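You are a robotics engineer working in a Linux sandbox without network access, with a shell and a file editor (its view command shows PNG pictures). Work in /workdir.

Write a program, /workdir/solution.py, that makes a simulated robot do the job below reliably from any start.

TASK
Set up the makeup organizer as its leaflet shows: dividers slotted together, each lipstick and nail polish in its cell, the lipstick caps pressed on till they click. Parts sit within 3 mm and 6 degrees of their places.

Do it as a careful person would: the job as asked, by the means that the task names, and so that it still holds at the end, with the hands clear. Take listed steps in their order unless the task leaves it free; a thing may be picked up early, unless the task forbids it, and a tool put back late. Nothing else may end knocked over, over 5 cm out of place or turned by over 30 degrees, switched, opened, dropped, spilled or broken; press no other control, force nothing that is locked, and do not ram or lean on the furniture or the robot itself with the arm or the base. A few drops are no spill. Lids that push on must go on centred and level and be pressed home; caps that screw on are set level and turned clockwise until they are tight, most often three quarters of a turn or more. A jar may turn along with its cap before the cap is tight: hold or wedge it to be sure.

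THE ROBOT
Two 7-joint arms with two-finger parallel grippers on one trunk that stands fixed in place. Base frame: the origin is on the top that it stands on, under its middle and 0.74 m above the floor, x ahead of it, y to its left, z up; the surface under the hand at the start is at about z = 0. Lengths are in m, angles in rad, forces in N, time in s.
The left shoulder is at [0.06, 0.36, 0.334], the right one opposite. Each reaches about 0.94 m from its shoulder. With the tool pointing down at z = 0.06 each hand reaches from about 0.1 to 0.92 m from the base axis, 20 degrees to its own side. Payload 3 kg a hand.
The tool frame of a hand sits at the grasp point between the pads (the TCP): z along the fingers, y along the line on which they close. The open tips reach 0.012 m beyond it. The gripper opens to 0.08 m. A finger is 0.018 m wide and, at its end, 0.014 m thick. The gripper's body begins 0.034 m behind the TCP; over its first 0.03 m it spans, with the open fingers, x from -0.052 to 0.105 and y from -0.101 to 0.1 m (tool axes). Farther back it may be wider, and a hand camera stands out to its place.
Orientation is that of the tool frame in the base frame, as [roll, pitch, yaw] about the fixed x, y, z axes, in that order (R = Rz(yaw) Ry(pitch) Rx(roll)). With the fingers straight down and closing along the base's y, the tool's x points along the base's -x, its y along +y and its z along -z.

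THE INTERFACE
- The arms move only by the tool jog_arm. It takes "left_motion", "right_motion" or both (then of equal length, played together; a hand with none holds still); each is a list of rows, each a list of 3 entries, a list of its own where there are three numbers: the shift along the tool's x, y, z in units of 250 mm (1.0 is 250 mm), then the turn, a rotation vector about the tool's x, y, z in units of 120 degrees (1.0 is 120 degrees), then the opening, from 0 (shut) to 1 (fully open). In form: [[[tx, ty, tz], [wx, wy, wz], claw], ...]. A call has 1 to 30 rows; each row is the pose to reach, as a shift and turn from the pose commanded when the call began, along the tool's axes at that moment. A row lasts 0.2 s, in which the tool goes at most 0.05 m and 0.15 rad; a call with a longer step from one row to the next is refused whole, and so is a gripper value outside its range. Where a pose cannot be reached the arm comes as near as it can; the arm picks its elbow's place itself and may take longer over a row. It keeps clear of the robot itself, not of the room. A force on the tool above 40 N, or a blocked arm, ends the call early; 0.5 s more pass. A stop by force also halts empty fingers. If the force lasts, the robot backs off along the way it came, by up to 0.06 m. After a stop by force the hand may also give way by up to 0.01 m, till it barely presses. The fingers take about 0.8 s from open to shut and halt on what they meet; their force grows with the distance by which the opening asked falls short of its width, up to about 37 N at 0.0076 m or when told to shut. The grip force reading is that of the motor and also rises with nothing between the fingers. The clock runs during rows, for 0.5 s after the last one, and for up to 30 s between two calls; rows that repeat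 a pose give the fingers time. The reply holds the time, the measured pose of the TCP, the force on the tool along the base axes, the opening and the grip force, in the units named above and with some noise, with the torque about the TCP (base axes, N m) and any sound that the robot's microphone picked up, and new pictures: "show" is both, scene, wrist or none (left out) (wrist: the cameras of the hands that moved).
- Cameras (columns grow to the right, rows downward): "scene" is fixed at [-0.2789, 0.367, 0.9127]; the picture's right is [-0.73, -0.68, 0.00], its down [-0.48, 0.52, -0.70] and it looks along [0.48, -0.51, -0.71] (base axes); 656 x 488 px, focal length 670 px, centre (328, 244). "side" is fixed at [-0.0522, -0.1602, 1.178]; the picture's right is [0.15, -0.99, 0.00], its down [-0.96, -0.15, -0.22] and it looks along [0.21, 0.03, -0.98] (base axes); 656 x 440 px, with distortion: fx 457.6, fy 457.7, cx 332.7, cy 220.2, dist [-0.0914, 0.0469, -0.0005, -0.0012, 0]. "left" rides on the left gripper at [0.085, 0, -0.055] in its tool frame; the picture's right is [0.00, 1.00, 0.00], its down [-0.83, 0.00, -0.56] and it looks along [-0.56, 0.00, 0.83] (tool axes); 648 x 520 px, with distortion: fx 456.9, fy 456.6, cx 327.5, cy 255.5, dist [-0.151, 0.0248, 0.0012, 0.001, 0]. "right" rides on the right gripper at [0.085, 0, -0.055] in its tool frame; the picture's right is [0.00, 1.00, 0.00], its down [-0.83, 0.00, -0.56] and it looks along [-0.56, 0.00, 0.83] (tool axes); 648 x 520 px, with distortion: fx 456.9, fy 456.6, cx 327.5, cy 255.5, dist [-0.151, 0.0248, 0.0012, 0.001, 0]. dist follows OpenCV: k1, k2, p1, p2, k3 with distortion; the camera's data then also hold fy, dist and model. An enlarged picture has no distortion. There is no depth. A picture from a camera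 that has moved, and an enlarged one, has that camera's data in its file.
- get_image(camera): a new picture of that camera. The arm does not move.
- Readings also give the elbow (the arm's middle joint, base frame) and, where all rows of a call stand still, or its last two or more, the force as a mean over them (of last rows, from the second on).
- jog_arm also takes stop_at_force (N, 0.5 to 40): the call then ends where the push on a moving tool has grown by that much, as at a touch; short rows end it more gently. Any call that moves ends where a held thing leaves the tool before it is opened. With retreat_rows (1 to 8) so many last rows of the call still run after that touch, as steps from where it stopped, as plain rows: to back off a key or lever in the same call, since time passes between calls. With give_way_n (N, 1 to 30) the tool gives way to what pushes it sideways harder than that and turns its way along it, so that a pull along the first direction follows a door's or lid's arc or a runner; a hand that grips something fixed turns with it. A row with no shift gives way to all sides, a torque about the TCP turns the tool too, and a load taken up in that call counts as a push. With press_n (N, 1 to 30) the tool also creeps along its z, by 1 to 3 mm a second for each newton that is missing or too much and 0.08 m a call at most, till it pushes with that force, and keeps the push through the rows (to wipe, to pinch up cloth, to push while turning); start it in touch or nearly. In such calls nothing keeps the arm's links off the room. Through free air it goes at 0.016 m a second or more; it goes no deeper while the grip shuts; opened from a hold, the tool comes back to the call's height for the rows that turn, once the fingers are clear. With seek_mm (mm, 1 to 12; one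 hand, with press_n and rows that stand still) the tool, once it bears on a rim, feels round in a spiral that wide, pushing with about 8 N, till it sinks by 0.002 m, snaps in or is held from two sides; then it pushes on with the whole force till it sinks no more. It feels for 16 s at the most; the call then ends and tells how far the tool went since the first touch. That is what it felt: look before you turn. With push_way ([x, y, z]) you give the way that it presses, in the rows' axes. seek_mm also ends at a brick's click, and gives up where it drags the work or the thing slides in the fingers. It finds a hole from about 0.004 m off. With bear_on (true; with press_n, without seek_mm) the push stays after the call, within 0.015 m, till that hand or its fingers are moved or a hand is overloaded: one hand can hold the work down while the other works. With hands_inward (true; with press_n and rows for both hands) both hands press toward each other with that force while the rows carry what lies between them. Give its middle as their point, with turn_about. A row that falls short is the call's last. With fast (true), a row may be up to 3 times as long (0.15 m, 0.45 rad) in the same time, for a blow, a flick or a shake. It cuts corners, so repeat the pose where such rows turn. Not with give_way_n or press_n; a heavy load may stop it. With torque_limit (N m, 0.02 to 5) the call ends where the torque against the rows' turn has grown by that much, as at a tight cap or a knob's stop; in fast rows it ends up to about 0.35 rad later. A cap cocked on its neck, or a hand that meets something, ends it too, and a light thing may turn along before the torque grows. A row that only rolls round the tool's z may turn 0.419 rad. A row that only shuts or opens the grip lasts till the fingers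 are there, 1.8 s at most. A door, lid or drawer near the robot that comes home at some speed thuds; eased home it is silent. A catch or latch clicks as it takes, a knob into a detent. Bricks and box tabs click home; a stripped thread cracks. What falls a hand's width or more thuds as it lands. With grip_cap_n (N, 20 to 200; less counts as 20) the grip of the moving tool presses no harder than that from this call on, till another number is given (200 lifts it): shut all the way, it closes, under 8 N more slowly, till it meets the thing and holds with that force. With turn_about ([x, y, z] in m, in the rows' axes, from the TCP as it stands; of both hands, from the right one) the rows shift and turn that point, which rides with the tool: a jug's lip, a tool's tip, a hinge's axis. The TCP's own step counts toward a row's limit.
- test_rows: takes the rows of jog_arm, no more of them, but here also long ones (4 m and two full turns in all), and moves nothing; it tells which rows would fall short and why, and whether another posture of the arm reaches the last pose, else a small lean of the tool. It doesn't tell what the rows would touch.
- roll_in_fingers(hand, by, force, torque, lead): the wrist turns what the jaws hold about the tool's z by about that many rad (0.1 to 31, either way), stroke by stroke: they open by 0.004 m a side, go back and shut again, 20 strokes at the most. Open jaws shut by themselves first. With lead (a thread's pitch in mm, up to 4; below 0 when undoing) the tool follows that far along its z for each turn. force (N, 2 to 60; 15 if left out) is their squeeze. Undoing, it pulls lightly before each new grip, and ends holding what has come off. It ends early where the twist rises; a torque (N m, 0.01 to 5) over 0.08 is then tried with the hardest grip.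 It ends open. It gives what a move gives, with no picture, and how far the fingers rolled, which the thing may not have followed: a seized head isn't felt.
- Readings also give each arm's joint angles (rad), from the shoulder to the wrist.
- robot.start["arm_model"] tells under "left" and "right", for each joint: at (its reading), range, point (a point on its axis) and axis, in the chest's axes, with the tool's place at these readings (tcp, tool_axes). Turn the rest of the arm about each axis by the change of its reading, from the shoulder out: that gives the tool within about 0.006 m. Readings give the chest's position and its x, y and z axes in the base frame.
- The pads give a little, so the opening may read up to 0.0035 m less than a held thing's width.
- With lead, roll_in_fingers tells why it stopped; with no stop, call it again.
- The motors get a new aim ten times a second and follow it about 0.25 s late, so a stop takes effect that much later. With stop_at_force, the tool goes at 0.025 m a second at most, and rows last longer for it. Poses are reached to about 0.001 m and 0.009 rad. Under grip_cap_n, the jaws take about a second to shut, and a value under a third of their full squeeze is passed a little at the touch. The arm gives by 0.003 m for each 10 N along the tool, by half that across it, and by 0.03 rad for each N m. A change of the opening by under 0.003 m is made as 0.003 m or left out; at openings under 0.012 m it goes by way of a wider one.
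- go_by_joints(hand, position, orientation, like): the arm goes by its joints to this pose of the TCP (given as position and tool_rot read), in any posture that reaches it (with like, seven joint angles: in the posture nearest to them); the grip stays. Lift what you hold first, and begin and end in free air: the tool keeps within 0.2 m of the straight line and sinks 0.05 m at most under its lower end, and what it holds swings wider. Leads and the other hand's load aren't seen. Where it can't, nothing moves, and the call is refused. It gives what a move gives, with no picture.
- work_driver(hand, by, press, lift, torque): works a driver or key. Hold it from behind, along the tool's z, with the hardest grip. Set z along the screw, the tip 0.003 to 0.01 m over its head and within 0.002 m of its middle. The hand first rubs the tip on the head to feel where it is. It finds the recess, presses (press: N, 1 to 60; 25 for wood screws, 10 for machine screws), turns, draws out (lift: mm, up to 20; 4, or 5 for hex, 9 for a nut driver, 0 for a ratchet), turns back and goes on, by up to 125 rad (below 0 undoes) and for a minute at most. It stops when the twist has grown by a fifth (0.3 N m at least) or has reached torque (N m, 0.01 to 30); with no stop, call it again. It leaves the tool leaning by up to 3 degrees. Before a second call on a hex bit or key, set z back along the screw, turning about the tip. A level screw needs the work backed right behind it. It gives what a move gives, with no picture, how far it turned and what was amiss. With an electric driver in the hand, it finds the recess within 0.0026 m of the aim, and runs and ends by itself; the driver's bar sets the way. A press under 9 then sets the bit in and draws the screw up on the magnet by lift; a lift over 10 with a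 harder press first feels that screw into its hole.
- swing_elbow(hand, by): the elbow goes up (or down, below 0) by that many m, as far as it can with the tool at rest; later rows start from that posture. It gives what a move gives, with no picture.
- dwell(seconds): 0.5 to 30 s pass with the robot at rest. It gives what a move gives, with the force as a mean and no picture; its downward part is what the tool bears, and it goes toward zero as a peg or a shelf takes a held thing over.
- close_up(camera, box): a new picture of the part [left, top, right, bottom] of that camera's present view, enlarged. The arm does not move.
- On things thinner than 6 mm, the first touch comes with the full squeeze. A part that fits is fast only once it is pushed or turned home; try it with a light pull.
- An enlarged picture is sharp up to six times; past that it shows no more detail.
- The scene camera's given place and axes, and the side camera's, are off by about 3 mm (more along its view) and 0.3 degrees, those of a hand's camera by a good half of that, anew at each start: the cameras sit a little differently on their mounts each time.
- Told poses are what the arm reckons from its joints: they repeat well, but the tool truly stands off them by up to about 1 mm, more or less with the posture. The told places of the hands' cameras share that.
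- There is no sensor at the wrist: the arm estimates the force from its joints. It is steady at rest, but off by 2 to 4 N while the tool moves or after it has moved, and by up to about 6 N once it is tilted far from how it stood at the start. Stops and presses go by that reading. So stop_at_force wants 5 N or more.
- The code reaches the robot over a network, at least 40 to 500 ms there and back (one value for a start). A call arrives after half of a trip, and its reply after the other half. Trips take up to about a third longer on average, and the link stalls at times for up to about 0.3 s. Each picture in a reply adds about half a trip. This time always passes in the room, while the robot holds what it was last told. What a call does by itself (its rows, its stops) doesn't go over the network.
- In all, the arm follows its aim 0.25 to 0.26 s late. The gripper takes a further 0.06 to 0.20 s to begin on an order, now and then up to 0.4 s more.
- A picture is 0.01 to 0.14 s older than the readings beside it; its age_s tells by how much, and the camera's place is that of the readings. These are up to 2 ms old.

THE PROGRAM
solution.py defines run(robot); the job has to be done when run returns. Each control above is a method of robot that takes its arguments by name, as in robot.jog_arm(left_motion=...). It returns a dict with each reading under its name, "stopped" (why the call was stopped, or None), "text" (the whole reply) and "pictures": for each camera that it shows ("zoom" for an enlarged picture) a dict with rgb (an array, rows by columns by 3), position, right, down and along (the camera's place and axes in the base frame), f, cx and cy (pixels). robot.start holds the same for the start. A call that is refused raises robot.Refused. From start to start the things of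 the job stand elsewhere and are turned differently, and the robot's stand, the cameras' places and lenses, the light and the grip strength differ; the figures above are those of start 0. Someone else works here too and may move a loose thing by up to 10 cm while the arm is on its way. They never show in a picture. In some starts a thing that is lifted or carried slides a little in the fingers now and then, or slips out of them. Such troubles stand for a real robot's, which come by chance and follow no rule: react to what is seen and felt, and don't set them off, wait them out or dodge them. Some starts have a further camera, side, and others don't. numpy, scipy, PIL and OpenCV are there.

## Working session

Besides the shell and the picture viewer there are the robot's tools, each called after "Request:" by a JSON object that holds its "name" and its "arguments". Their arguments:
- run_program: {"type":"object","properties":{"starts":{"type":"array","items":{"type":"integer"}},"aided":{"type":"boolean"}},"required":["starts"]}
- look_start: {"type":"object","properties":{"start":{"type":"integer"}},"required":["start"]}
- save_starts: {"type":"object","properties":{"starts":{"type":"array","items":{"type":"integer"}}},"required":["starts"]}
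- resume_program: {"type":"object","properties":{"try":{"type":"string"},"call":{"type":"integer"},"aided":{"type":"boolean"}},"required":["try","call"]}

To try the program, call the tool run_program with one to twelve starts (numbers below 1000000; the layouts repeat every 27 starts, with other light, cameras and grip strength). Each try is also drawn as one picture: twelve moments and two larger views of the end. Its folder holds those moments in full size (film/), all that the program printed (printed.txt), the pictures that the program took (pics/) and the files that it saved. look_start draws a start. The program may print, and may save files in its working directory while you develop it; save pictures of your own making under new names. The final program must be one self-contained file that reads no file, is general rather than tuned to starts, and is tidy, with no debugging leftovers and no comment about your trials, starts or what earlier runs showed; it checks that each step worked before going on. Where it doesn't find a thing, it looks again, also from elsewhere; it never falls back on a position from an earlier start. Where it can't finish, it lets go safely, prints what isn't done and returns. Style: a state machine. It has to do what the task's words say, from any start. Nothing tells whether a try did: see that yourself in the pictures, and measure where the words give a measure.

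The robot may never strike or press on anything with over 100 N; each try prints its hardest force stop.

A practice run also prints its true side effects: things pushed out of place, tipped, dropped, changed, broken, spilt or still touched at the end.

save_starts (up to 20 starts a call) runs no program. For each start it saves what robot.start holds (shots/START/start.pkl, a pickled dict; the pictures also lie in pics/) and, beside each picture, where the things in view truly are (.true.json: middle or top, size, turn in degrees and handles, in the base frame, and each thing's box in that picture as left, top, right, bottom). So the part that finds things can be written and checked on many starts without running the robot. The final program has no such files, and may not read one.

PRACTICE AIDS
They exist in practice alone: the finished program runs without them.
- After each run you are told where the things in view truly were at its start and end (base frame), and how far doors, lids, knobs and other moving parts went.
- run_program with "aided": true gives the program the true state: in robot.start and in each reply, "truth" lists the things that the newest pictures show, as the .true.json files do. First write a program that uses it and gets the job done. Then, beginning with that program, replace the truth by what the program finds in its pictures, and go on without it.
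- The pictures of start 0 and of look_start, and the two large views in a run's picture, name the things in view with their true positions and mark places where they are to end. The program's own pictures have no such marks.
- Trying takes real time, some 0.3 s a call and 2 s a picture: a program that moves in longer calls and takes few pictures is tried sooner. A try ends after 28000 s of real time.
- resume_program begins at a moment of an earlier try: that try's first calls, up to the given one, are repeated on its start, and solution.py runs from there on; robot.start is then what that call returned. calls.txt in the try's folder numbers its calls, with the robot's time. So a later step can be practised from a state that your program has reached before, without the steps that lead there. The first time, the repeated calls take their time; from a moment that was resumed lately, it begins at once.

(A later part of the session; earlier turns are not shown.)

Request:
{"name": "run_program", "arguments": {"starts": [130,131,132,133,134,135,136,137,138,139,140,141]}}

```text
start 130: the program ran to its end; ended at 1426 s after 814 calls; force stops 0; side effects: none; picture: runs/030_start130/film.png
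truly, at the start (base frame, m): makeup organizer middle [0.386, 0.005, 0.017], turned 11.0 degrees; long divider middle [0.423, 0.255, 0.022], turned -104.0 degrees; short divider middle [0.384, 0.265, 0.022], turned -104.0 degrees; short divider middle [0.345, 0.274, 0.022], turned -104.0 degrees; short divider middle [0.307, 0.284, 0.022], turned -104.0 degrees; red lipstick middle [0.104, -0.23, 0.033], turned 145.0 degrees; red nail polish middle [0.35, 0.165, 0.036], turned -56.0 degrees; pink lipstick middle [0.44, -0.214, 0.033], turned -89.0 degrees; pink nail polish middle [0.319, -0.329, 0.036], turned -102.0 degrees; orange lipstick middle [0.154, -0.252, 0.033], turned -90.0 degrees; orange nail polish middle [0.203, -0.17, 0.036], turned -13.0 degrees; purple lipstick middle [0.294, -0.107, 0.033], turned -9.0 degrees; purple nail polish middle [0.402, -0.381, 0.036], turned -85.0 degrees; lipstick cap middle [0.333, -0.492, 0.012], turned -20.0 degrees; lipstick cap middle [0.53, -0.4, 0.012], turned 78.0 degrees; lipstick cap middle [0.367, -0.101, 0.012], turned -81.0 degrees
truly, at the end (base frame, m): makeup organizer middle [0.386, 0.005, 0.017], turned 11.0 degrees; long divider middle [0.387, 0.001, 0.024], turned 11.0 degrees; short divider middle [0.386, 0.005, 0.024], turned 100.0 degrees; short divider middle [0.347, -0.003, 0.024], turned 101.0 degrees; short divider middle [0.426, 0.012, 0.024], turned 101.0 degrees; red lipstick middle [0.332, -0.027, 0.043], turned 33.0 degrees; red nail polish middle [0.324, 0.009, 0.046], turned -79.0 degrees; pink lipstick middle [0.37, -0.019, 0.043], turned -108.0 degrees; pink nail polish middle [0.364, 0.017, 0.046], turned -170.0 degrees; orange lipstick middle [0.41, -0.012, 0.043], turned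 -139.0 degrees; orange nail polish middle [0.403, 0.024, 0.046], turned 100.0 degrees; purple lipstick middle [0.449, -0.005, 0.043], turned 47.0 degrees; purple nail polish middle [0.442, 0.03, 0.046], turned 11.0 degrees; lipstick cap middle [0.332, -0.027, 0.063], turned 41.0 degrees; lipstick cap middle [0.37, -0.019, 0.063], turned -20.0 degrees; lipstick cap middle [0.449, -0.005, 0.063], turned 50.0 degrees
setback: the lipstick cap did not go in
setback: the lipstick cap did not go in
setback: the lipstick cap did not go in
setback: the lipstick cap did not go in
setback: the purple nail polish slipped out of the fingers

start 131: the program ran to its end; ended at 1708 s after 882 calls; force stops 0; side effects: none; picture: runs/030_start131/film.png
truly, at the start (base frame, m): makeup organizer middle [0.314, -0.022, 0.017], turned 103.0 degrees; long divider middle [0.418, 0.163, 0.022], turned -85.0 degrees; short divider middle [0.378, 0.16, 0.022], turned -85.0 degrees; short divider middle [0.338, 0.156, 0.022], turned -85.0 degrees; short divider middle [0.299, 0.152, 0.022], turned -85.0 degrees; red lipstick middle [0.456, -0.108, 0.033], turned 136.0 degrees; red nail polish middle [0.369, -0.467, 0.036], turned -104.0 degrees; pink lipstick middle [0.343, -0.149, 0.033], turned -162.0 degrees; pink nail polish middle [0.267, -0.173, 0.036], turned -177.0 degrees; orange lipstick middle [0.205, -0.254, 0.033], turned -105.0 degrees; orange nail polish middle [0.184, -0.156, 0.036], turned -5.0 degrees; purple lipstick middle [0.454, -0.517, 0.033], turned -150.0 degrees; purple nail polish middle [0.515, -0.549, 0.036], turned -25.0 degrees; lipstick cap middle [0.272, -0.23, 0.012], turned 26.0 degrees; lipstick cap middle [0.336,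 -0.198, 0.012], turned 94.0 degrees; lipstick cap middle [0.47, -0.391, 0.012], turned 134.0 degrees
truly, at the end (base frame, m): makeup organizer middle [0.314, -0.023, 0.017], turned 103.0 degrees; long divider middle [0.318, -0.022, 0.024], turned -77.0 degrees; short divider middle [0.323, -0.062, 0.024], turned -168.0 degrees; short divider middle [0.315, -0.023, 0.024], turned -167.0 degrees; short divider middle [0.306, 0.017, 0.024], turned -167.0 degrees; red lipstick middle [0.348, -0.078, 0.043], turned -106.0 degrees; red nail polish middle [0.312, -0.084, 0.046], turned -77.0 degrees; pink lipstick middle [0.338, -0.037, 0.043], turned 121.0 degrees; pink nail polish middle [0.303, -0.045, 0.046], turned -168.0 degrees; orange lipstick middle [0.331, 0.001, 0.043], turned 163.0 degrees; orange nail polish middle [0.294, -0.006, 0.046], turned 103.0 degrees; purple lipstick middle [0.321, 0.042, 0.043], turned -2.0 degrees; purple nail polish middle [0.285, 0.033, 0.046], turned 13.0 degrees; lipstick cap middle [0.321, 0.042, 0.063], turned 48.0 degrees; lipstick cap middle [0.331, 0.001, 0.063], turned 80.0 degrees; lipstick cap middle [0.338, -0.037, 0.063], turned 58.0 degrees
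setback: the lipstick cap did not go in
setback: the lipstick cap did not go in
setback: the lipstick cap did not go in

start 132: the program ran to its end; ended at 1643 s after 898 calls; force stops 0; side effects: none; picture: runs/030_start132/film.png
truly, at the start (base frame, m): makeup organizer middle [0.388, -0.139, 0.017], turned 5.0 degrees; long divider middle [0.408, 0.118, 0.022], turned -102.0 degrees; short divider middle [0.369, 0.126, 0.022], turned -102.0 degrees; short divider middle [0.329, 0.134, 0.022], turned -102.0 degrees; short divider middle [0.29, 0.142, 0.022], turned -102.0 degrees; red lipstick middle [0.162, -0.459, 0.033], turned 161.0 degrees; red nail polish middle [0.242, -0.048, 0.036], turned 35.0 degrees; pink lipstick middle [0.317, -0.489, 0.033], turned -145.0 degrees; pink nail polish middle [0.102, -0.153, 0.036], turned -40.0 degrees; orange lipstick middle [0.496, -0.333, 0.033], turned -85.0 degrees; orange nail polish middle [0.346, -0.012, 0.036], turned 40.0 degrees; purple lipstick middle [0.245, -0.176, 0.033], turned -58.0 degrees; purple nail polish middle [0.346, -0.324, 0.036], turned 166.0 degrees; lipstick cap middle [0.237, -0.4, 0.012], turned 161.0 degrees; lipstick cap middle [0.394, -0.459, 0.012], turned -178.0 degrees; lipstick cap middle [0.296, -0.405, 0.012], turned 132.0 degrees
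truly, at the end (base frame, m): makeup organizer middle [0.389, -0.139, 0.017], turned 5.0 degrees; long divider middle [0.389, -0.143, 0.024], turned -175.0 degrees; short divider middle [0.429, -0.135, 0.024], turned 95.0 degrees; short divider middle [0.349, -0.143, 0.024], turned 95.0 degrees; short divider middle [0.388, -0.139, 0.024], turned 95.0 degrees; red lipstick middle [0.33, -0.164, 0.043], turned -73.0 degrees; red nail polish middle [0.328, -0.128, 0.046], turned 6.0 degrees; pink lipstick middle [0.371, -0.16, 0.043], turned -125.0 degrees; pink nail polish middle [0.367, -0.125, 0.046], turned 6.0 degrees; orange lipstick middle [0.41, -0.157, 0.043], turned -50.0 degrees; orange nail polish middle [0.407, -0.121, 0.046], turned 6.0 degrees; purple lipstick middle [0.452, -0.153, 0.043], turned 158.0 degrees; purple nail polish middle [0.447, -0.118, 0.046], turned 5.0 degrees; lipstick cap middle [0.452, -0.153, 0.063], turned -129.0 degrees; lipstick cap middle [0.33, -0.164, 0.063], turned -26.0 degrees; lipstick cap middle [0.371, -0.16, 0.063], turned -159.0 degrees
setback: the lipstick cap slipped out of the fingers

start 133: the program ran to its end; ended at 2083 s after 1308 calls; force stops 0; side effects: none; picture: runs/030_start133/film.png
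truly, at the start (base frame, m): makeup organizer middle [0.155, -0.125, 0.017], turned 116.0 degrees; long divider middle [0.492, 0.249, 0.022], turned -85.0 degrees; short divider middle [0.452, 0.246, 0.022], turned -85.0 degrees; short divider middle [0.412, 0.243, 0.022], turned -85.0 degrees; short divider middle [0.372, 0.239, 0.022], turned -85.0 degrees; red lipstick middle [0.465, -0.146, 0.033], turned 121.0 degrees; red nail polish middle [0.373, -0.043, 0.036], turned 6.0 degrees; pink lipstick middle [0.311, -0.052, 0.033], turned -36.0 degrees; pink nail polish middle [0.386, -0.112, 0.036], turned -118.0 degrees; orange lipstick middle [0.452, -0.227, 0.033], turned 58.0 degrees; orange nail polish middle [0.303, -0.19, 0.036], turned 106.0 degrees; purple lipstick middle [0.453, -0.042, 0.033], turned 86.0 degrees; purple nail polish middle [0.367, -0.404, 0.036], turned 30.0 degrees; lipstick cap middle [0.191, 0.057, 0.012], turned -36.0 degrees; lipstick cap middle [0.531, -0.371, 0.012], turned 123.0 degrees; lipstick cap middle [0.173, -0.302, 0.012], turned -31.0 degrees
truly, at the end (base frame, m): makeup organizer middle [0.155, -0.125, 0.017], turned 116.0 degrees; long divider middle [0.158, -0.123, 0.024], turned 116.0 degrees; short divider middle [0.154, -0.126, 0.024], turned -154.0 degrees; short divider middle [0.172, -0.161, 0.024], turned -154.0 degrees; short divider middle [0.138, -0.089, 0.024], turned -154.0 degrees; red lipstick middle [0.199, -0.17, 0.043], turned 12.0 degrees; red nail polish middle [0.373, -0.043, 0.036], turned 6.0 degrees; pink lipstick middle [0.181, -0.134, 0.043], turned 5.0 degrees; pink nail polish middle [0.386, -0.112, 0.036], turned -118.0 degrees; orange lipstick middle [0.164, -0.098, 0.043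], turned -36.0 degrees; orange nail polish middle [0.303, -0.19, 0.036], turned 106.0 degrees; purple lipstick middle [0.146, -0.062, 0.043], turned 53.0 degrees; purple nail polish middle [0.367, -0.404, 0.036], turned 30.0 degrees; lipstick cap middle [0.199, -0.17, 0.063], turned -32.0 degrees; lipstick cap middle [0.531, -0.371, 0.012], turned 123.0 degrees; lipstick cap middle [0.173, -0.302, 0.012], turned -31.0 degrees
setback: the right arm found no way
setback: the right arm found no way
setback: the right arm found no way
setback: not found: lipstick cap
setback: not found: lipstick cap
setback: not found: lipstick cap
setback: not found: lipstick cap
setback: not found: lipstick cap
setback: not found: lipstick cap
setback: not found: lipstick cap
setback: not found: lipstick cap
setback: not found: lipstick cap
setback: not found: lipstick cap
setback: not found: lipstick cap
setback: not found: lipstick cap
setback: not found: lipstick cap
not done: cap of the pink lipstick
not done: cap of the orange lipstick
not done: cap of the purple lipstick
not done: red nail polish
not done: pink nail polish
not done: orange nail polish
not done: purple nail polish

start 134: the program ran to its end; ended at 1667 s after 876 calls; force stops 0; side effects: none; picture: runs/030_start134/film.png
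truly, at the start (base frame, m): makeup organizer middle [0.348, -0.144, 0.017], turned -5.0 degrees; long divider middle [0.368, 0.16, 0.022], turned -99.0 degrees; short divider middle [0.329, 0.166, 0.022], turned -99.0 degrees; short divider middle [0.289, 0.173, 0.022], turned -99.0 degrees; short divider middle [0.25, 0.179, 0.022], turned -99.0 degrees; red lipstick middle [0.456, -0.431, 0.033], turned -133.0 degrees; red nail polish middle [0.294, -0.048, 0.036], turned -128.0 degrees; pink lipstick middle [0.292, -0.331, 0.033], turned 53.0 degrees; pink nail polish middle [0.412, -0.245, 0.036], turned 47.0 degrees; orange lipstick middle [0.374, -0.309, 0.033], turned -77.0 degrees; orange nail polish middle [0.443, -0.02, 0.036], turned -90.0 degrees; purple lipstick middle [0.072, -0.092, 0.033], turned 177.0 degrees; purple nail polish middle [0.329, -0.235, 0.036], turned -119.0 degrees; lipstick cap middle [0.151, -0.257, 0.012], turned -44.0 degrees; lipstick cap middle [0.228, -0.4, 0.012], turned -126.0 degrees; lipstick cap middle [0.584, -0.256, 0.012], turned -140.0 degrees
truly, at the end (base frame, m): makeup organizer middle [0.348, -0.144, 0.017], turned -5.0 degrees; long divider middle [0.348, -0.148, 0.024], turned 175.0 degrees; short divider middle [0.388, -0.147, 0.024], turned 85.0 degrees; short divider middle [0.308, -0.141, 0.024], turned 85.0 degrees; short divider middle [0.348, -0.144, 0.024], turned 85.0 degrees; red lipstick middle [0.286, -0.16, 0.043], turned -108.0 degrees; red nail polish middle [0.29, -0.123, 0.046], turned 175.0 degrees; pink lipstick middle [0.327, -0.162, 0.043], turned 3.0 degrees; pink nail polish middle [0.33, -0.127, 0.046], turned 174.0 degrees; orange lipstick middle [0.368, -0.165, 0.043],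 turned -142.0 degrees; orange nail polish middle [0.368, -0.129, 0.046], turned -4.0 degrees; purple lipstick middle [0.407, -0.169, 0.043], turned -128.0 degrees; purple nail polish middle [0.409, -0.133, 0.046], turned -94.0 degrees; lipstick cap middle [0.407, -0.169, 0.063], turned 48.0 degrees; lipstick cap middle [0.368, -0.165, 0.063], turned -49.0 degrees; lipstick cap middle [0.286, -0.16, 0.063], turned 40.0 degrees
setback: the lipstick cap did not go in
setback: the lipstick cap did not go in

start 135: the program ran to its end; ended at 1500 s after 852 calls; force stops 0; side effects: none; picture: runs/030_start135/film.png
truly, at the start (base frame, m): makeup organizer middle [0.223, -0.211, 0.017], turned 176.0 degrees; long divider middle [0.37, 0.174, 0.022], turned -90.0 degrees; short divider middle [0.33, 0.174, 0.022], turned -90.0 degrees; short divider middle [0.29, 0.174, 0.022], turned -90.0 degrees; short divider middle [0.25, 0.174, 0.022], turned -90.0 degrees; red lipstick middle [0.301, -0.115, 0.033], turned 129.0 degrees; red nail polish middle [0.393, -0.152, 0.036], turned -4.0 degrees; pink lipstick middle [0.553, -0.507, 0.033], turned 6.0 degrees; pink nail polish middle [0.22, -0.526, 0.036], turned 25.0 degrees; orange lipstick middle [0.094, -0.17, 0.033], turned -32.0 degrees; orange nail polish middle [0.332, -0.471, 0.036], turned -71.0 degrees; purple lipstick middle [0.374, -0.276, 0.033], turned -32.0 degrees; purple nail polish middle [0.284, -0.346, 0.036], turned 152.0 degrees; lipstick cap middle [0.303, 0.005, 0.012], turned -3.0 degrees; lipstick cap middle [0.357, -0.082, 0.012], turned -132.0 degrees; lipstick cap middle [0.356, -0.332, 0.012], turned -12.0 degrees
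truly, at the end (base frame, m): makeup organizer middle [0.222, -0.211, 0.017], turned 176.0 degrees; long divider middle [0.222, -0.207, 0.024], turned -4.0 degrees; short divider middle [0.222, -0.211, 0.024], turned -94.0 degrees; short divider middle [0.262, -0.214, 0.024], turned -94.0 degrees; short divider middle [0.182, -0.208, 0.024], turned -94.0 degrees; red lipstick middle [0.284, -0.196, 0.043], turned -129.0 degrees; red nail polish middle [0.28, -0.231, 0.046], turned -94.0 degrees; pink lipstick middle [0.244, -0.193, 0.043], turned 62.0 degrees; pink nail polish middle [0.241, -0.228, 0.046], turned 176.0 degrees; orange lipstick middle [0.205, -0.19, 0.043], turned -50.0 degrees; orange nail polish middle [0.201, -0.225, 0.046], turned 176.0 degrees; purple lipstick middle [0.165, -0.188, 0.043], turned -111.0 degrees; purple nail polish middle [0.161, -0.222, 0.046], turned -94.0 degrees; lipstick cap middle [0.244, -0.193, 0.063], turned 11.0 degrees; lipstick cap middle [0.165, -0.188, 0.063], turned 41.0 degrees; lipstick cap middle [0.284, -0.196, 0.063], turned 46.0 degrees
setback: the short divider did not go in

start 136: the program ran to its end; ended at 1397 s after 800 calls; force stops 0; side effects: none; picture: runs/030_start136/film.png
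truly, at the start (base frame, m): makeup organizer middle [0.232, -0.134, 0.017], turned -9.0 degrees; long divider middle [0.4, 0.158, 0.022], turned -127.0 degrees; short divider middle [0.368, 0.182, 0.022], turned -127.0 degrees; short divider middle [0.336, 0.206, 0.022], turned -127.0 degrees; short divider middle [0.303, 0.23, 0.022], turned -127.0 degrees; red lipstick middle [0.552, -0.437, 0.033], turned -24.0 degrees; red nail polish middle [0.388, -0.28, 0.036], turned -120.0 degrees; pink lipstick middle [0.177, 0.076, 0.033], turned -46.0 degrees; pink nail polish middle [0.257, -0.015, 0.036], turned -42.0 degrees; orange lipstick middle [0.303, -0.236, 0.033], turned -138.0 degrees; orange nail polish middle [0.438, -0.074, 0.036], turned -99.0 degrees; purple lipstick middle [0.404, -0.015, 0.033], turned -27.0 degrees; purple nail polish middle [0.42, -0.444, 0.036], turned 166.0 degrees; lipstick cap middle [0.21, -0.33, 0.012], turned 80.0 degrees; lipstick cap middle [0.302, -0.418, 0.012], turned 13.0 degrees; lipstick cap middle [0.072, -0.117, 0.012], turned 18.0 degrees
truly, at the end (base frame, m): makeup organizer middle [0.233, -0.134, 0.017], turned -8.0 degrees; long divider middle [0.233, -0.138, 0.024], turned 171.0 degrees; short divider middle [0.234, -0.133, 0.024], turned 82.0 degrees; short divider middle [0.273, -0.14, 0.024], turned 81.0 degrees; short divider middle [0.194, -0.128, 0.024], turned 82.0 degrees; red lipstick middle [0.171, -0.144, 0.043], turned 87.0 degrees; red nail polish middle [0.176, -0.108, 0.046], turned -98.0 degrees; pink lipstick middle [0.211, -0.15, 0.043], turned -25.0 degrees; pink nail polish middle [0.216, -0.115, 0.046], turned -98.0 degrees; orange lipstick middle [0.251, -0.156, 0.043], turned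 154.0 degrees; orange nail polish middle [0.255, -0.121, 0.046], turned 173.0 degrees; purple lipstick middle [0.29, -0.163, 0.043], turned 84.0 degrees; purple nail polish middle [0.295, -0.127, 0.046], turned -98.0 degrees; lipstick cap middle [0.251, -0.156, 0.063], turned 20.0 degrees; lipstick cap middle [0.211, -0.15, 0.063], turned -37.0 degrees; lipstick cap middle [0.29, -0.163, 0.063], turned 25.0 degrees
setback: the short divider did not go in

start 137: the program ran to its end; ended at 1502 s after 830 calls; force stops 0; side effects: none; picture: runs/030_start137/film.png
truly, at the start (base frame, m): makeup organizer middle [0.299, -0.044, 0.017], turned 81.0 degrees; long divider middle [0.416, 0.136, 0.022], turned -118.0 degrees; short divider middle [0.38, 0.155, 0.022], turned -118.0 degrees; short divider middle [0.345, 0.173, 0.022], turned -118.0 degrees; short divider middle [0.309, 0.192, 0.022], turned -118.0 degrees; red lipstick middle [0.377, -0.434, 0.033], turned -173.0 degrees; red nail polish middle [0.287, -0.362, 0.036], turned 64.0 degrees; pink lipstick middle [0.152, -0.227, 0.033], turned -91.0 degrees; pink nail polish middle [0.461, -0.145, 0.036], turned -63.0 degrees; orange lipstick middle [0.382, -0.584, 0.033], turned 165.0 degrees; orange nail polish middle [0.627, -0.397, 0.036], turned -27.0 degrees; purple lipstick middle [0.141, -0.465, 0.033], turned -19.0 degrees; purple nail polish middle [0.237, -0.191, 0.036], turned -138.0 degrees; lipstick cap middle [0.266, -0.424, 0.012], turned -74.0 degrees; lipstick cap middle [0.273, -0.571, 0.012], turned 143.0 degrees; lipstick cap middle [0.421, -0.283, 0.012], turned -141.0 degrees
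truly, at the end (base frame, m): makeup organizer middle [0.299, -0.044, 0.017], turned 81.0 degrees; long divider middle [0.302, -0.045, 0.024], turned -99.0 degrees; short divider middle [0.305, -0.004, 0.024], turned 171.0 degrees; short divider middle [0.293, -0.084, 0.024], turned 171.0 degrees; short divider middle [0.298, -0.044, 0.024], turned 171.0 degrees; red lipstick middle [0.31, -0.107, 0.043], turned -62.0 degrees; red nail polish middle [0.274, -0.101, 0.046], turned -9.0 degrees; pink lipstick middle [0.315, -0.068, 0.043], turned 155.0 degrees; pink nail polish middle [0.279, -0.061, 0.046], turned -98.0 degrees; orange lipstick middle [0.321, -0.028, 0.043], turned -158.0 degrees; orange nail polish middle [0.287, -0.022, 0.046], turned 81.0 degrees; purple lipstick middle [0.328, 0.013, 0.043], turned 122.0 degrees; purple nail polish middle [0.293, 0.018, 0.046], turned 171.0 degrees; lipstick cap middle [0.31, -0.107, 0.063], turned 37.0 degrees; lipstick cap middle [0.328, 0.013, 0.063], turned 51.0 degrees; lipstick cap middle [0.315, -0.068, 0.063], turned 52.0 degrees
setback: the short divider did not go in
setback: the short divider did not go in
setback: the lipstick cap did not go in
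setback: the lipstick cap did not go in

start 138: the program ran to its end; ended at 1487 s after 875 calls; force stops 0; side effects: none; picture: runs/030_start138/film.png
truly, at the start (base frame, m): makeup organizer middle [0.288, -0.088, 0.017], turned -63.0 degrees; long divider middle [0.428, 0.22, 0.022], turned -118.0 degrees; short divider middle [0.393, 0.239, 0.022], turned -118.0 degrees; short divider middle [0.357, 0.258, 0.022], turned -118.0 degrees; short divider middle [0.322, 0.277, 0.022], turned -118.0 degrees; red lipstick middle [0.487, 0.043, 0.033], turned -20.0 degrees; red nail polish middle [0.309, -0.281, 0.036], turned -169.0 degrees; pink lipstick middle [0.139, 0.001, 0.033], turned -70.0 degrees; pink nail polish middle [0.267, -0.356, 0.036], turned 97.0 degrees; orange lipstick middle [0.42, -0.102, 0.033], turned 140.0 degrees; orange nail polish middle [0.253, -0.421, 0.036], turned 1.0 degrees; purple lipstick middle [0.243, -0.281, 0.033], turned 135.0 degrees; purple nail polish middle [0.413, -0.011, 0.036], turned 169.0 degrees; lipstick cap middle [0.148, 0.073, 0.012], turned 156.0 degrees; lipstick cap middle [0.142, -0.177, 0.012], turned 16.0 degrees; lipstick cap middle [0.078, -0.228, 0.012], turned 139.0 degrees
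truly, at the end (base frame, m): makeup organizer middle [0.287, -0.088, 0.017], turned -63.0 degrees; long divider middle [0.284, -0.089, 0.024], turned 117.0 degrees; short divider middle [0.269, -0.053, 0.024], turned 27.0 degrees; short divider middle [0.287, -0.087, 0.024], turned 27.0 degrees; short divider middle [0.306, -0.123, 0.024], turned 27.0 degrees; red lipstick middle [0.241, -0.044, 0.043], turned -38.0 degrees; red nail polish middle [0.275, -0.027, 0.046], turned -153.0 degrees; pink lipstick middle [0.261, -0.079, 0.043], turned -57.0 degrees; pink nail polish middle [0.293, -0.063, 0.046], turned 117.0 degrees; orange lipstick middle [0.28, -0.116, 0.043], turned -12.0 degrees; orange nail polish middle [0.311, -0.098, 0.046], turned 27.0 degrees; purple lipstick middle [0.297, -0.151, 0.043], turned 27.0 degrees; purple nail polish middle [0.329, -0.133, 0.046], turned 118.0 degrees; lipstick cap middle [0.28, -0.116, 0.063], turned -32.0 degrees; lipstick cap middle [0.261, -0.079, 0.063], turned -18.0 degrees; lipstick cap middle [0.297, -0.151, 0.063], turned -60.0 degrees
setback: the lipstick cap did not go in
setback: the lipstick cap did not go in
setback: the left arm found no way

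start 139: the program ran to its end; ended at 1865 s after 821 calls; force stops 0; side effects: none; picture: runs/030_start139/film.png
truly, at the start (base frame, m): makeup organizer middle [0.385, -0.09, 0.017], turned 40.0 degrees; long divider middle [0.362, 0.104, 0.022], turned -115.0 degrees; short divider middle [0.326, 0.121, 0.022], turned -115.0 degrees; short divider middle [0.29, 0.138, 0.022], turned -115.0 degrees; short divider middle [0.253, 0.155, 0.022], turned -115.0 degrees; red lipstick middle [0.398, -0.319, 0.033], turned -154.0 degrees; red nail polish middle [0.496, -0.369, 0.036], turned -161.0 degrees; pink lipstick middle [0.146, 0.026, 0.033], turned 172.0 degrees; pink nail polish middle [0.193, -0.165, 0.036], turned -112.0 degrees; orange lipstick middle [0.296, -0.243, 0.033], turned -162.0 degrees; orange nail polish middle [0.312, -0.331, 0.036], turned -47.0 degrees; purple lipstick middle [0.513, -0.527, 0.033], turned 45.0 degrees; purple nail polish middle [0.377, -0.223, 0.036], turned 164.0 degrees; lipstick cap middle [0.24, -0.475, 0.012], turned -10.0 degrees; lipstick cap middle [0.244, -0.047, 0.012], turned -14.0 degrees; lipstick cap middle [0.459, -0.496, 0.012], turned 103.0 degrees
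truly, at the end (base frame, m): makeup organizer middle [0.384, -0.091, 0.017], turned 40.0 degrees; long divider middle [0.387, -0.094, 0.024], turned -140.0 degrees; short divider middle [0.415, -0.065, 0.024], turned 130.0 degrees; short divider middle [0.354, -0.116, 0.024], turned 130.0 degrees; short divider middle [0.384, -0.09, 0.024], turned 130.0 degrees; red lipstick middle [0.35, -0.144, 0.043], turned -84.0 degrees; red nail polish middle [0.329, -0.117, 0.046], turned -50.0 degrees; pink lipstick middle [0.382, -0.119, 0.043], turned -178.0 degrees; pink nail polish middle [0.359, -0.092, 0.046], turned 130.0 degrees; orange lipstick middle [0.412, -0.094, 0.043], turned -63.0 degrees; orange nail polish middle [0.39, -0.066, 0.046], turned -141.0 degrees; purple lipstick middle [0.442, -0.067, 0.043], turned 55.0 degrees; purple nail polish middle [0.42, -0.04, 0.046], turned 130.0 degrees; lipstick cap middle [0.382, -0.119, 0.063], turned 70.0 degrees; lipstick cap middle [0.442, -0.067, 0.063], turned -34.0 degrees; lipstick cap middle [0.412, -0.094, 0.063], turned 54.0 degrees
setback: the lipstick cap is not where it was

start 140: the program ran to its end; ended at 1512 s after 865 calls; force stops 0; side effects: none; picture: runs/030_start140/film.png
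truly, at the start (base frame, m): makeup organizer middle [0.322, -0.127, 0.017], turned -85.0 degrees; long divider middle [0.376, 0.137, 0.022], turned -109.0 degrees; short divider middle [0.339, 0.15, 0.022], turned -109.0 degrees; short divider middle [0.301, 0.163, 0.022], turned -109.0 degrees; short divider middle [0.263, 0.176, 0.022], turned -109.0 degrees; red lipstick middle [0.197, -0.313, 0.033], turned -64.0 degrees; red nail polish middle [0.365, -0.416, 0.036], turned 146.0 degrees; pink lipstick middle [0.343, -0.264, 0.033], turned 93.0 degrees; pink nail polish middle [0.281, -0.37, 0.036], turned 97.0 degrees; orange lipstick middle [0.292, -0.279, 0.033], turned 97.0 degrees; orange nail polish middle [0.316, -0.474, 0.036], turned -19.0 degrees; purple lipstick middle [0.126, -0.073, 0.033], turned -126.0 degrees; purple nail polish middle [0.423, -0.483, 0.036], turned 58.0 degrees; lipstick cap middle [0.42, 0.015, 0.012], turned 54.0 degrees; lipstick cap middle [0.195, -0.15, 0.012], turned 89.0 degrees; lipstick cap middle [0.413, -0.238, 0.012], turned 127.0 degrees
truly, at the end (base frame, m): makeup organizer middle [0.322, -0.126, 0.017], turned -85.0 degrees; long divider middle [0.318, -0.126, 0.024], turned 95.0 degrees; short divider middle [0.325, -0.166, 0.024], turned 5.0 degrees; short divider middle [0.319, -0.086, 0.024], turned 4.0 degrees; short divider middle [0.322, -0.126, 0.024], turned 4.0 degrees; red lipstick middle [0.298, -0.069, 0.043], turned -165.0 degrees; red nail polish middle [0.333, -0.065, 0.046], turned -176.0 degrees; pink lipstick middle [0.3, -0.108, 0.043], turned 37.0 degrees; pink nail polish middle [0.335, -0.105, 0.046], turned 5.0 degrees; orange lipstick middle [0.304, -0.148, 0.043], turned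 -64.0 degrees; orange nail polish middle [0.34, -0.145, 0.046], turned 5.0 degrees; purple lipstick middle [0.307, -0.187, 0.043], turned -32.0 degrees; purple nail polish middle [0.343, -0.186, 0.046], turned 94.0 degrees; lipstick cap middle [0.3, -0.108, 0.063], turned -56.0 degrees; lipstick cap middle [0.307, -0.187, 0.063], turned -29.0 degrees; lipstick cap middle [0.298, -0.069, 0.063], turned 34.0 degrees

start 141: the program ran to its end; ended at 1560 s after 858 calls; force stops 0; side effects: none; picture: runs/030_start141/film.png
truly, at the start (base frame, m): makeup organizer middle [0.364, -0.065, 0.017], turned -83.0 degrees; long divider middle [0.456, 0.097, 0.022], turned -91.0 degrees; short divider middle [0.416, 0.098, 0.022], turned -91.0 degrees; short divider middle [0.376, 0.098, 0.022], turned -91.0 degrees; short divider middle [0.336, 0.099, 0.022], turned -91.0 degrees; red lipstick middle [0.148, -0.481, 0.033], turned 47.0 degrees; red nail polish middle [0.327, -0.273, 0.036], turned -64.0 degrees; pink lipstick middle [0.261, 0.043, 0.033], turned 77.0 degrees; pink nail polish middle [0.41, -0.442, 0.036], turned -79.0 degrees; orange lipstick middle [0.394, -0.514, 0.033], turned -35.0 degrees; orange nail polish middle [0.2, -0.121, 0.036], turned 27.0 degrees; purple lipstick middle [0.33, -0.195, 0.033], turned -40.0 degrees; purple nail polish middle [0.271, -0.503, 0.036], turned -78.0 degrees; lipstick cap middle [0.203, -0.465, 0.012], turned -68.0 degrees; lipstick cap middle [0.403, -0.375, 0.012], turned 150.0 degrees; lipstick cap middle [0.252, -0.298, 0.012], turned 147.0 degrees
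truly, at the end (base frame, m): makeup organizer middle [0.364, -0.066, 0.017], turned -83.0 degrees; long divider middle [0.36, -0.066, 0.024], turned -83.0 degrees; short divider middle [0.364, -0.066, 0.024], turned 7.0 degrees; short divider middle [0.359, -0.026, 0.024], turned 7.0 degrees; short divider middle [0.369, -0.106, 0.024], turned 7.0 degrees; red lipstick middle [0.337, -0.008, 0.043], turned 158.0 degrees; red nail polish middle [0.372, -0.005, 0.046], turned 6.0 degrees; pink lipstick middle [0.342, -0.049, 0.043], turned 53.0 degrees; pink nail polish middle [0.378, -0.044, 0.046], turned 6.0 degrees; orange lipstick middle [0.346, -0.088, 0.043], turned 93.0 degrees; orange nail polish middle [0.383, -0.083, 0.046], turned -83.0 degrees; purple lipstick middle [0.352, -0.128, 0.043], turned -153.0 degrees; purple nail polish middle [0.387, -0.123, 0.046], turned -83.0 degrees; lipstick cap middle [0.352, -0.128, 0.063], turned -29.0 degrees; lipstick cap middle [0.337, -0.008, 0.063], turned 52.0 degrees; lipstick cap middle [0.342, -0.049, 0.063], turned -129.0 degrees
setback: the lipstick cap did not go in
setback: the lipstick cap did not go in
```

View /workdir/runs/030_start133/film.png

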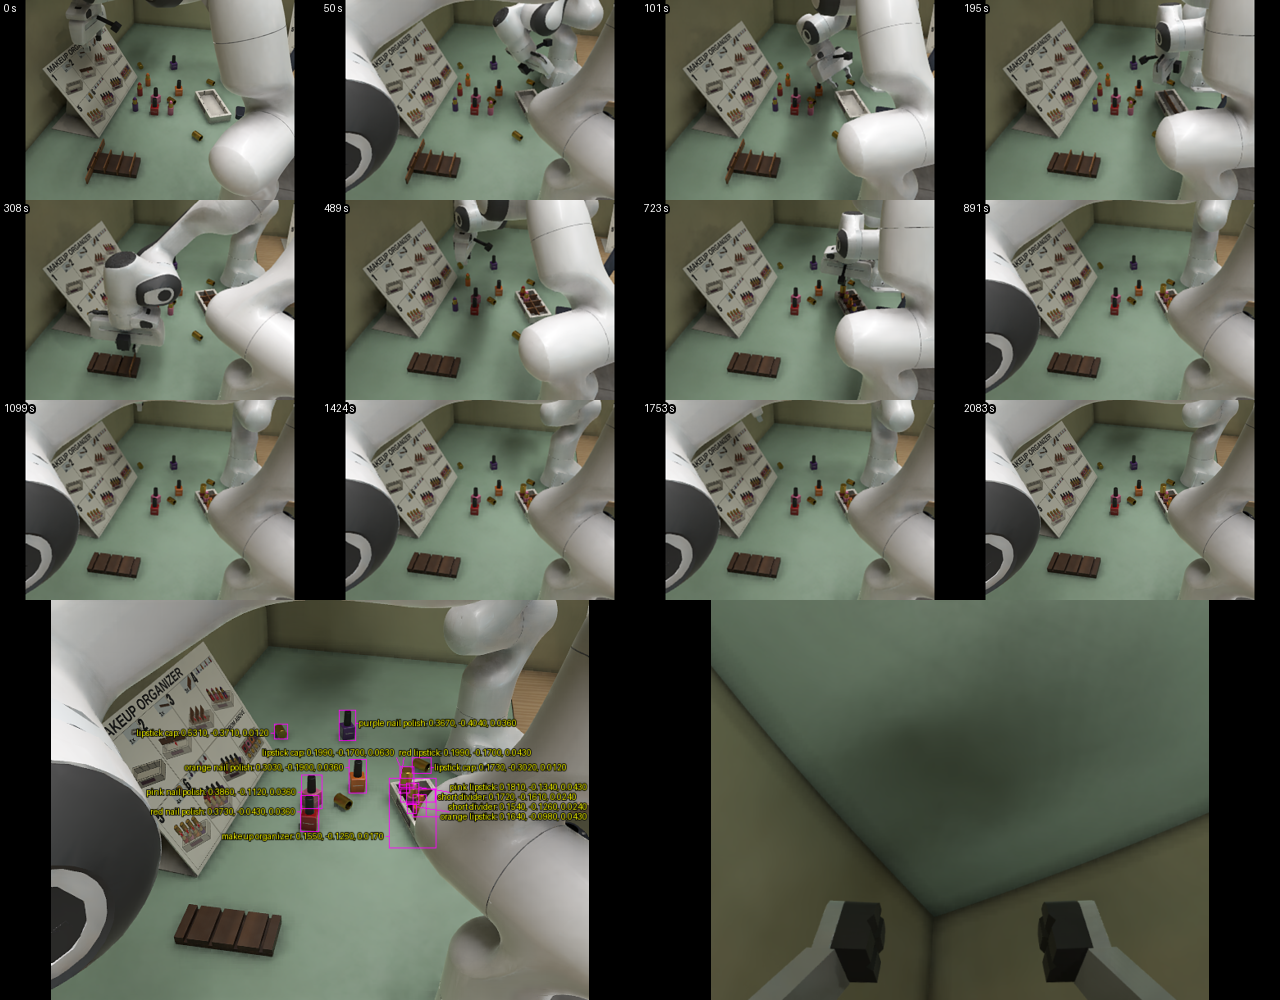

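```bash
cd /workdir; cp solution.py tmp/solution_030.py; ls runs/030_start133; ls runs/030_start133/pics | wc -l; cat runs/030_start133/printed.txt | head -30; head -5 runs/030_start133/calls.txt; wc -l dev/src/*.py
```

```text
calls.txt
film
film.png
pics
printed.txt
solution.py
712
setback: the right arm found no way
setback: the right arm found no way
setback: the right arm found no way
setback: not found: lipstick cap
setback: not found: lipstick cap
setback: not found: lipstick cap
setback: not found: lipstick cap
setback: not found: lipstick cap
setback: not found: lipstick cap
setback: not found: lipstick cap
setback: not found: lipstick cap
setback: not found: lipstick cap
setback: not found: lipstick cap
setback: not found: lipstick cap
setback: not found: lipstick cap
setback: not found: lipstick cap
not done: cap of the pink lipstick
not done: cap of the orange lipstick
not done: cap of the purple lipstick
not done: red nail polish
not done: pink nail polish
not done: orange nail polish
not done: purple nail polish
1 1.2 s jog_arm
2 2.0 s jog_arm
3 3.6 s go_by_joints
4 5.5 s go_by_joints
5 5.6 s get_image
   107 dev/src/a_geom.py
   383 dev/src/b_arm.py
   129 dev/src/c_drive.py
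   295 dev/src/d_things.py
   381 dev/src/e_see.py
   330 dev/src/f_find.py
   374 dev/src/g_plan.py
   529 dev/src/h_job.py
  2528 total
```

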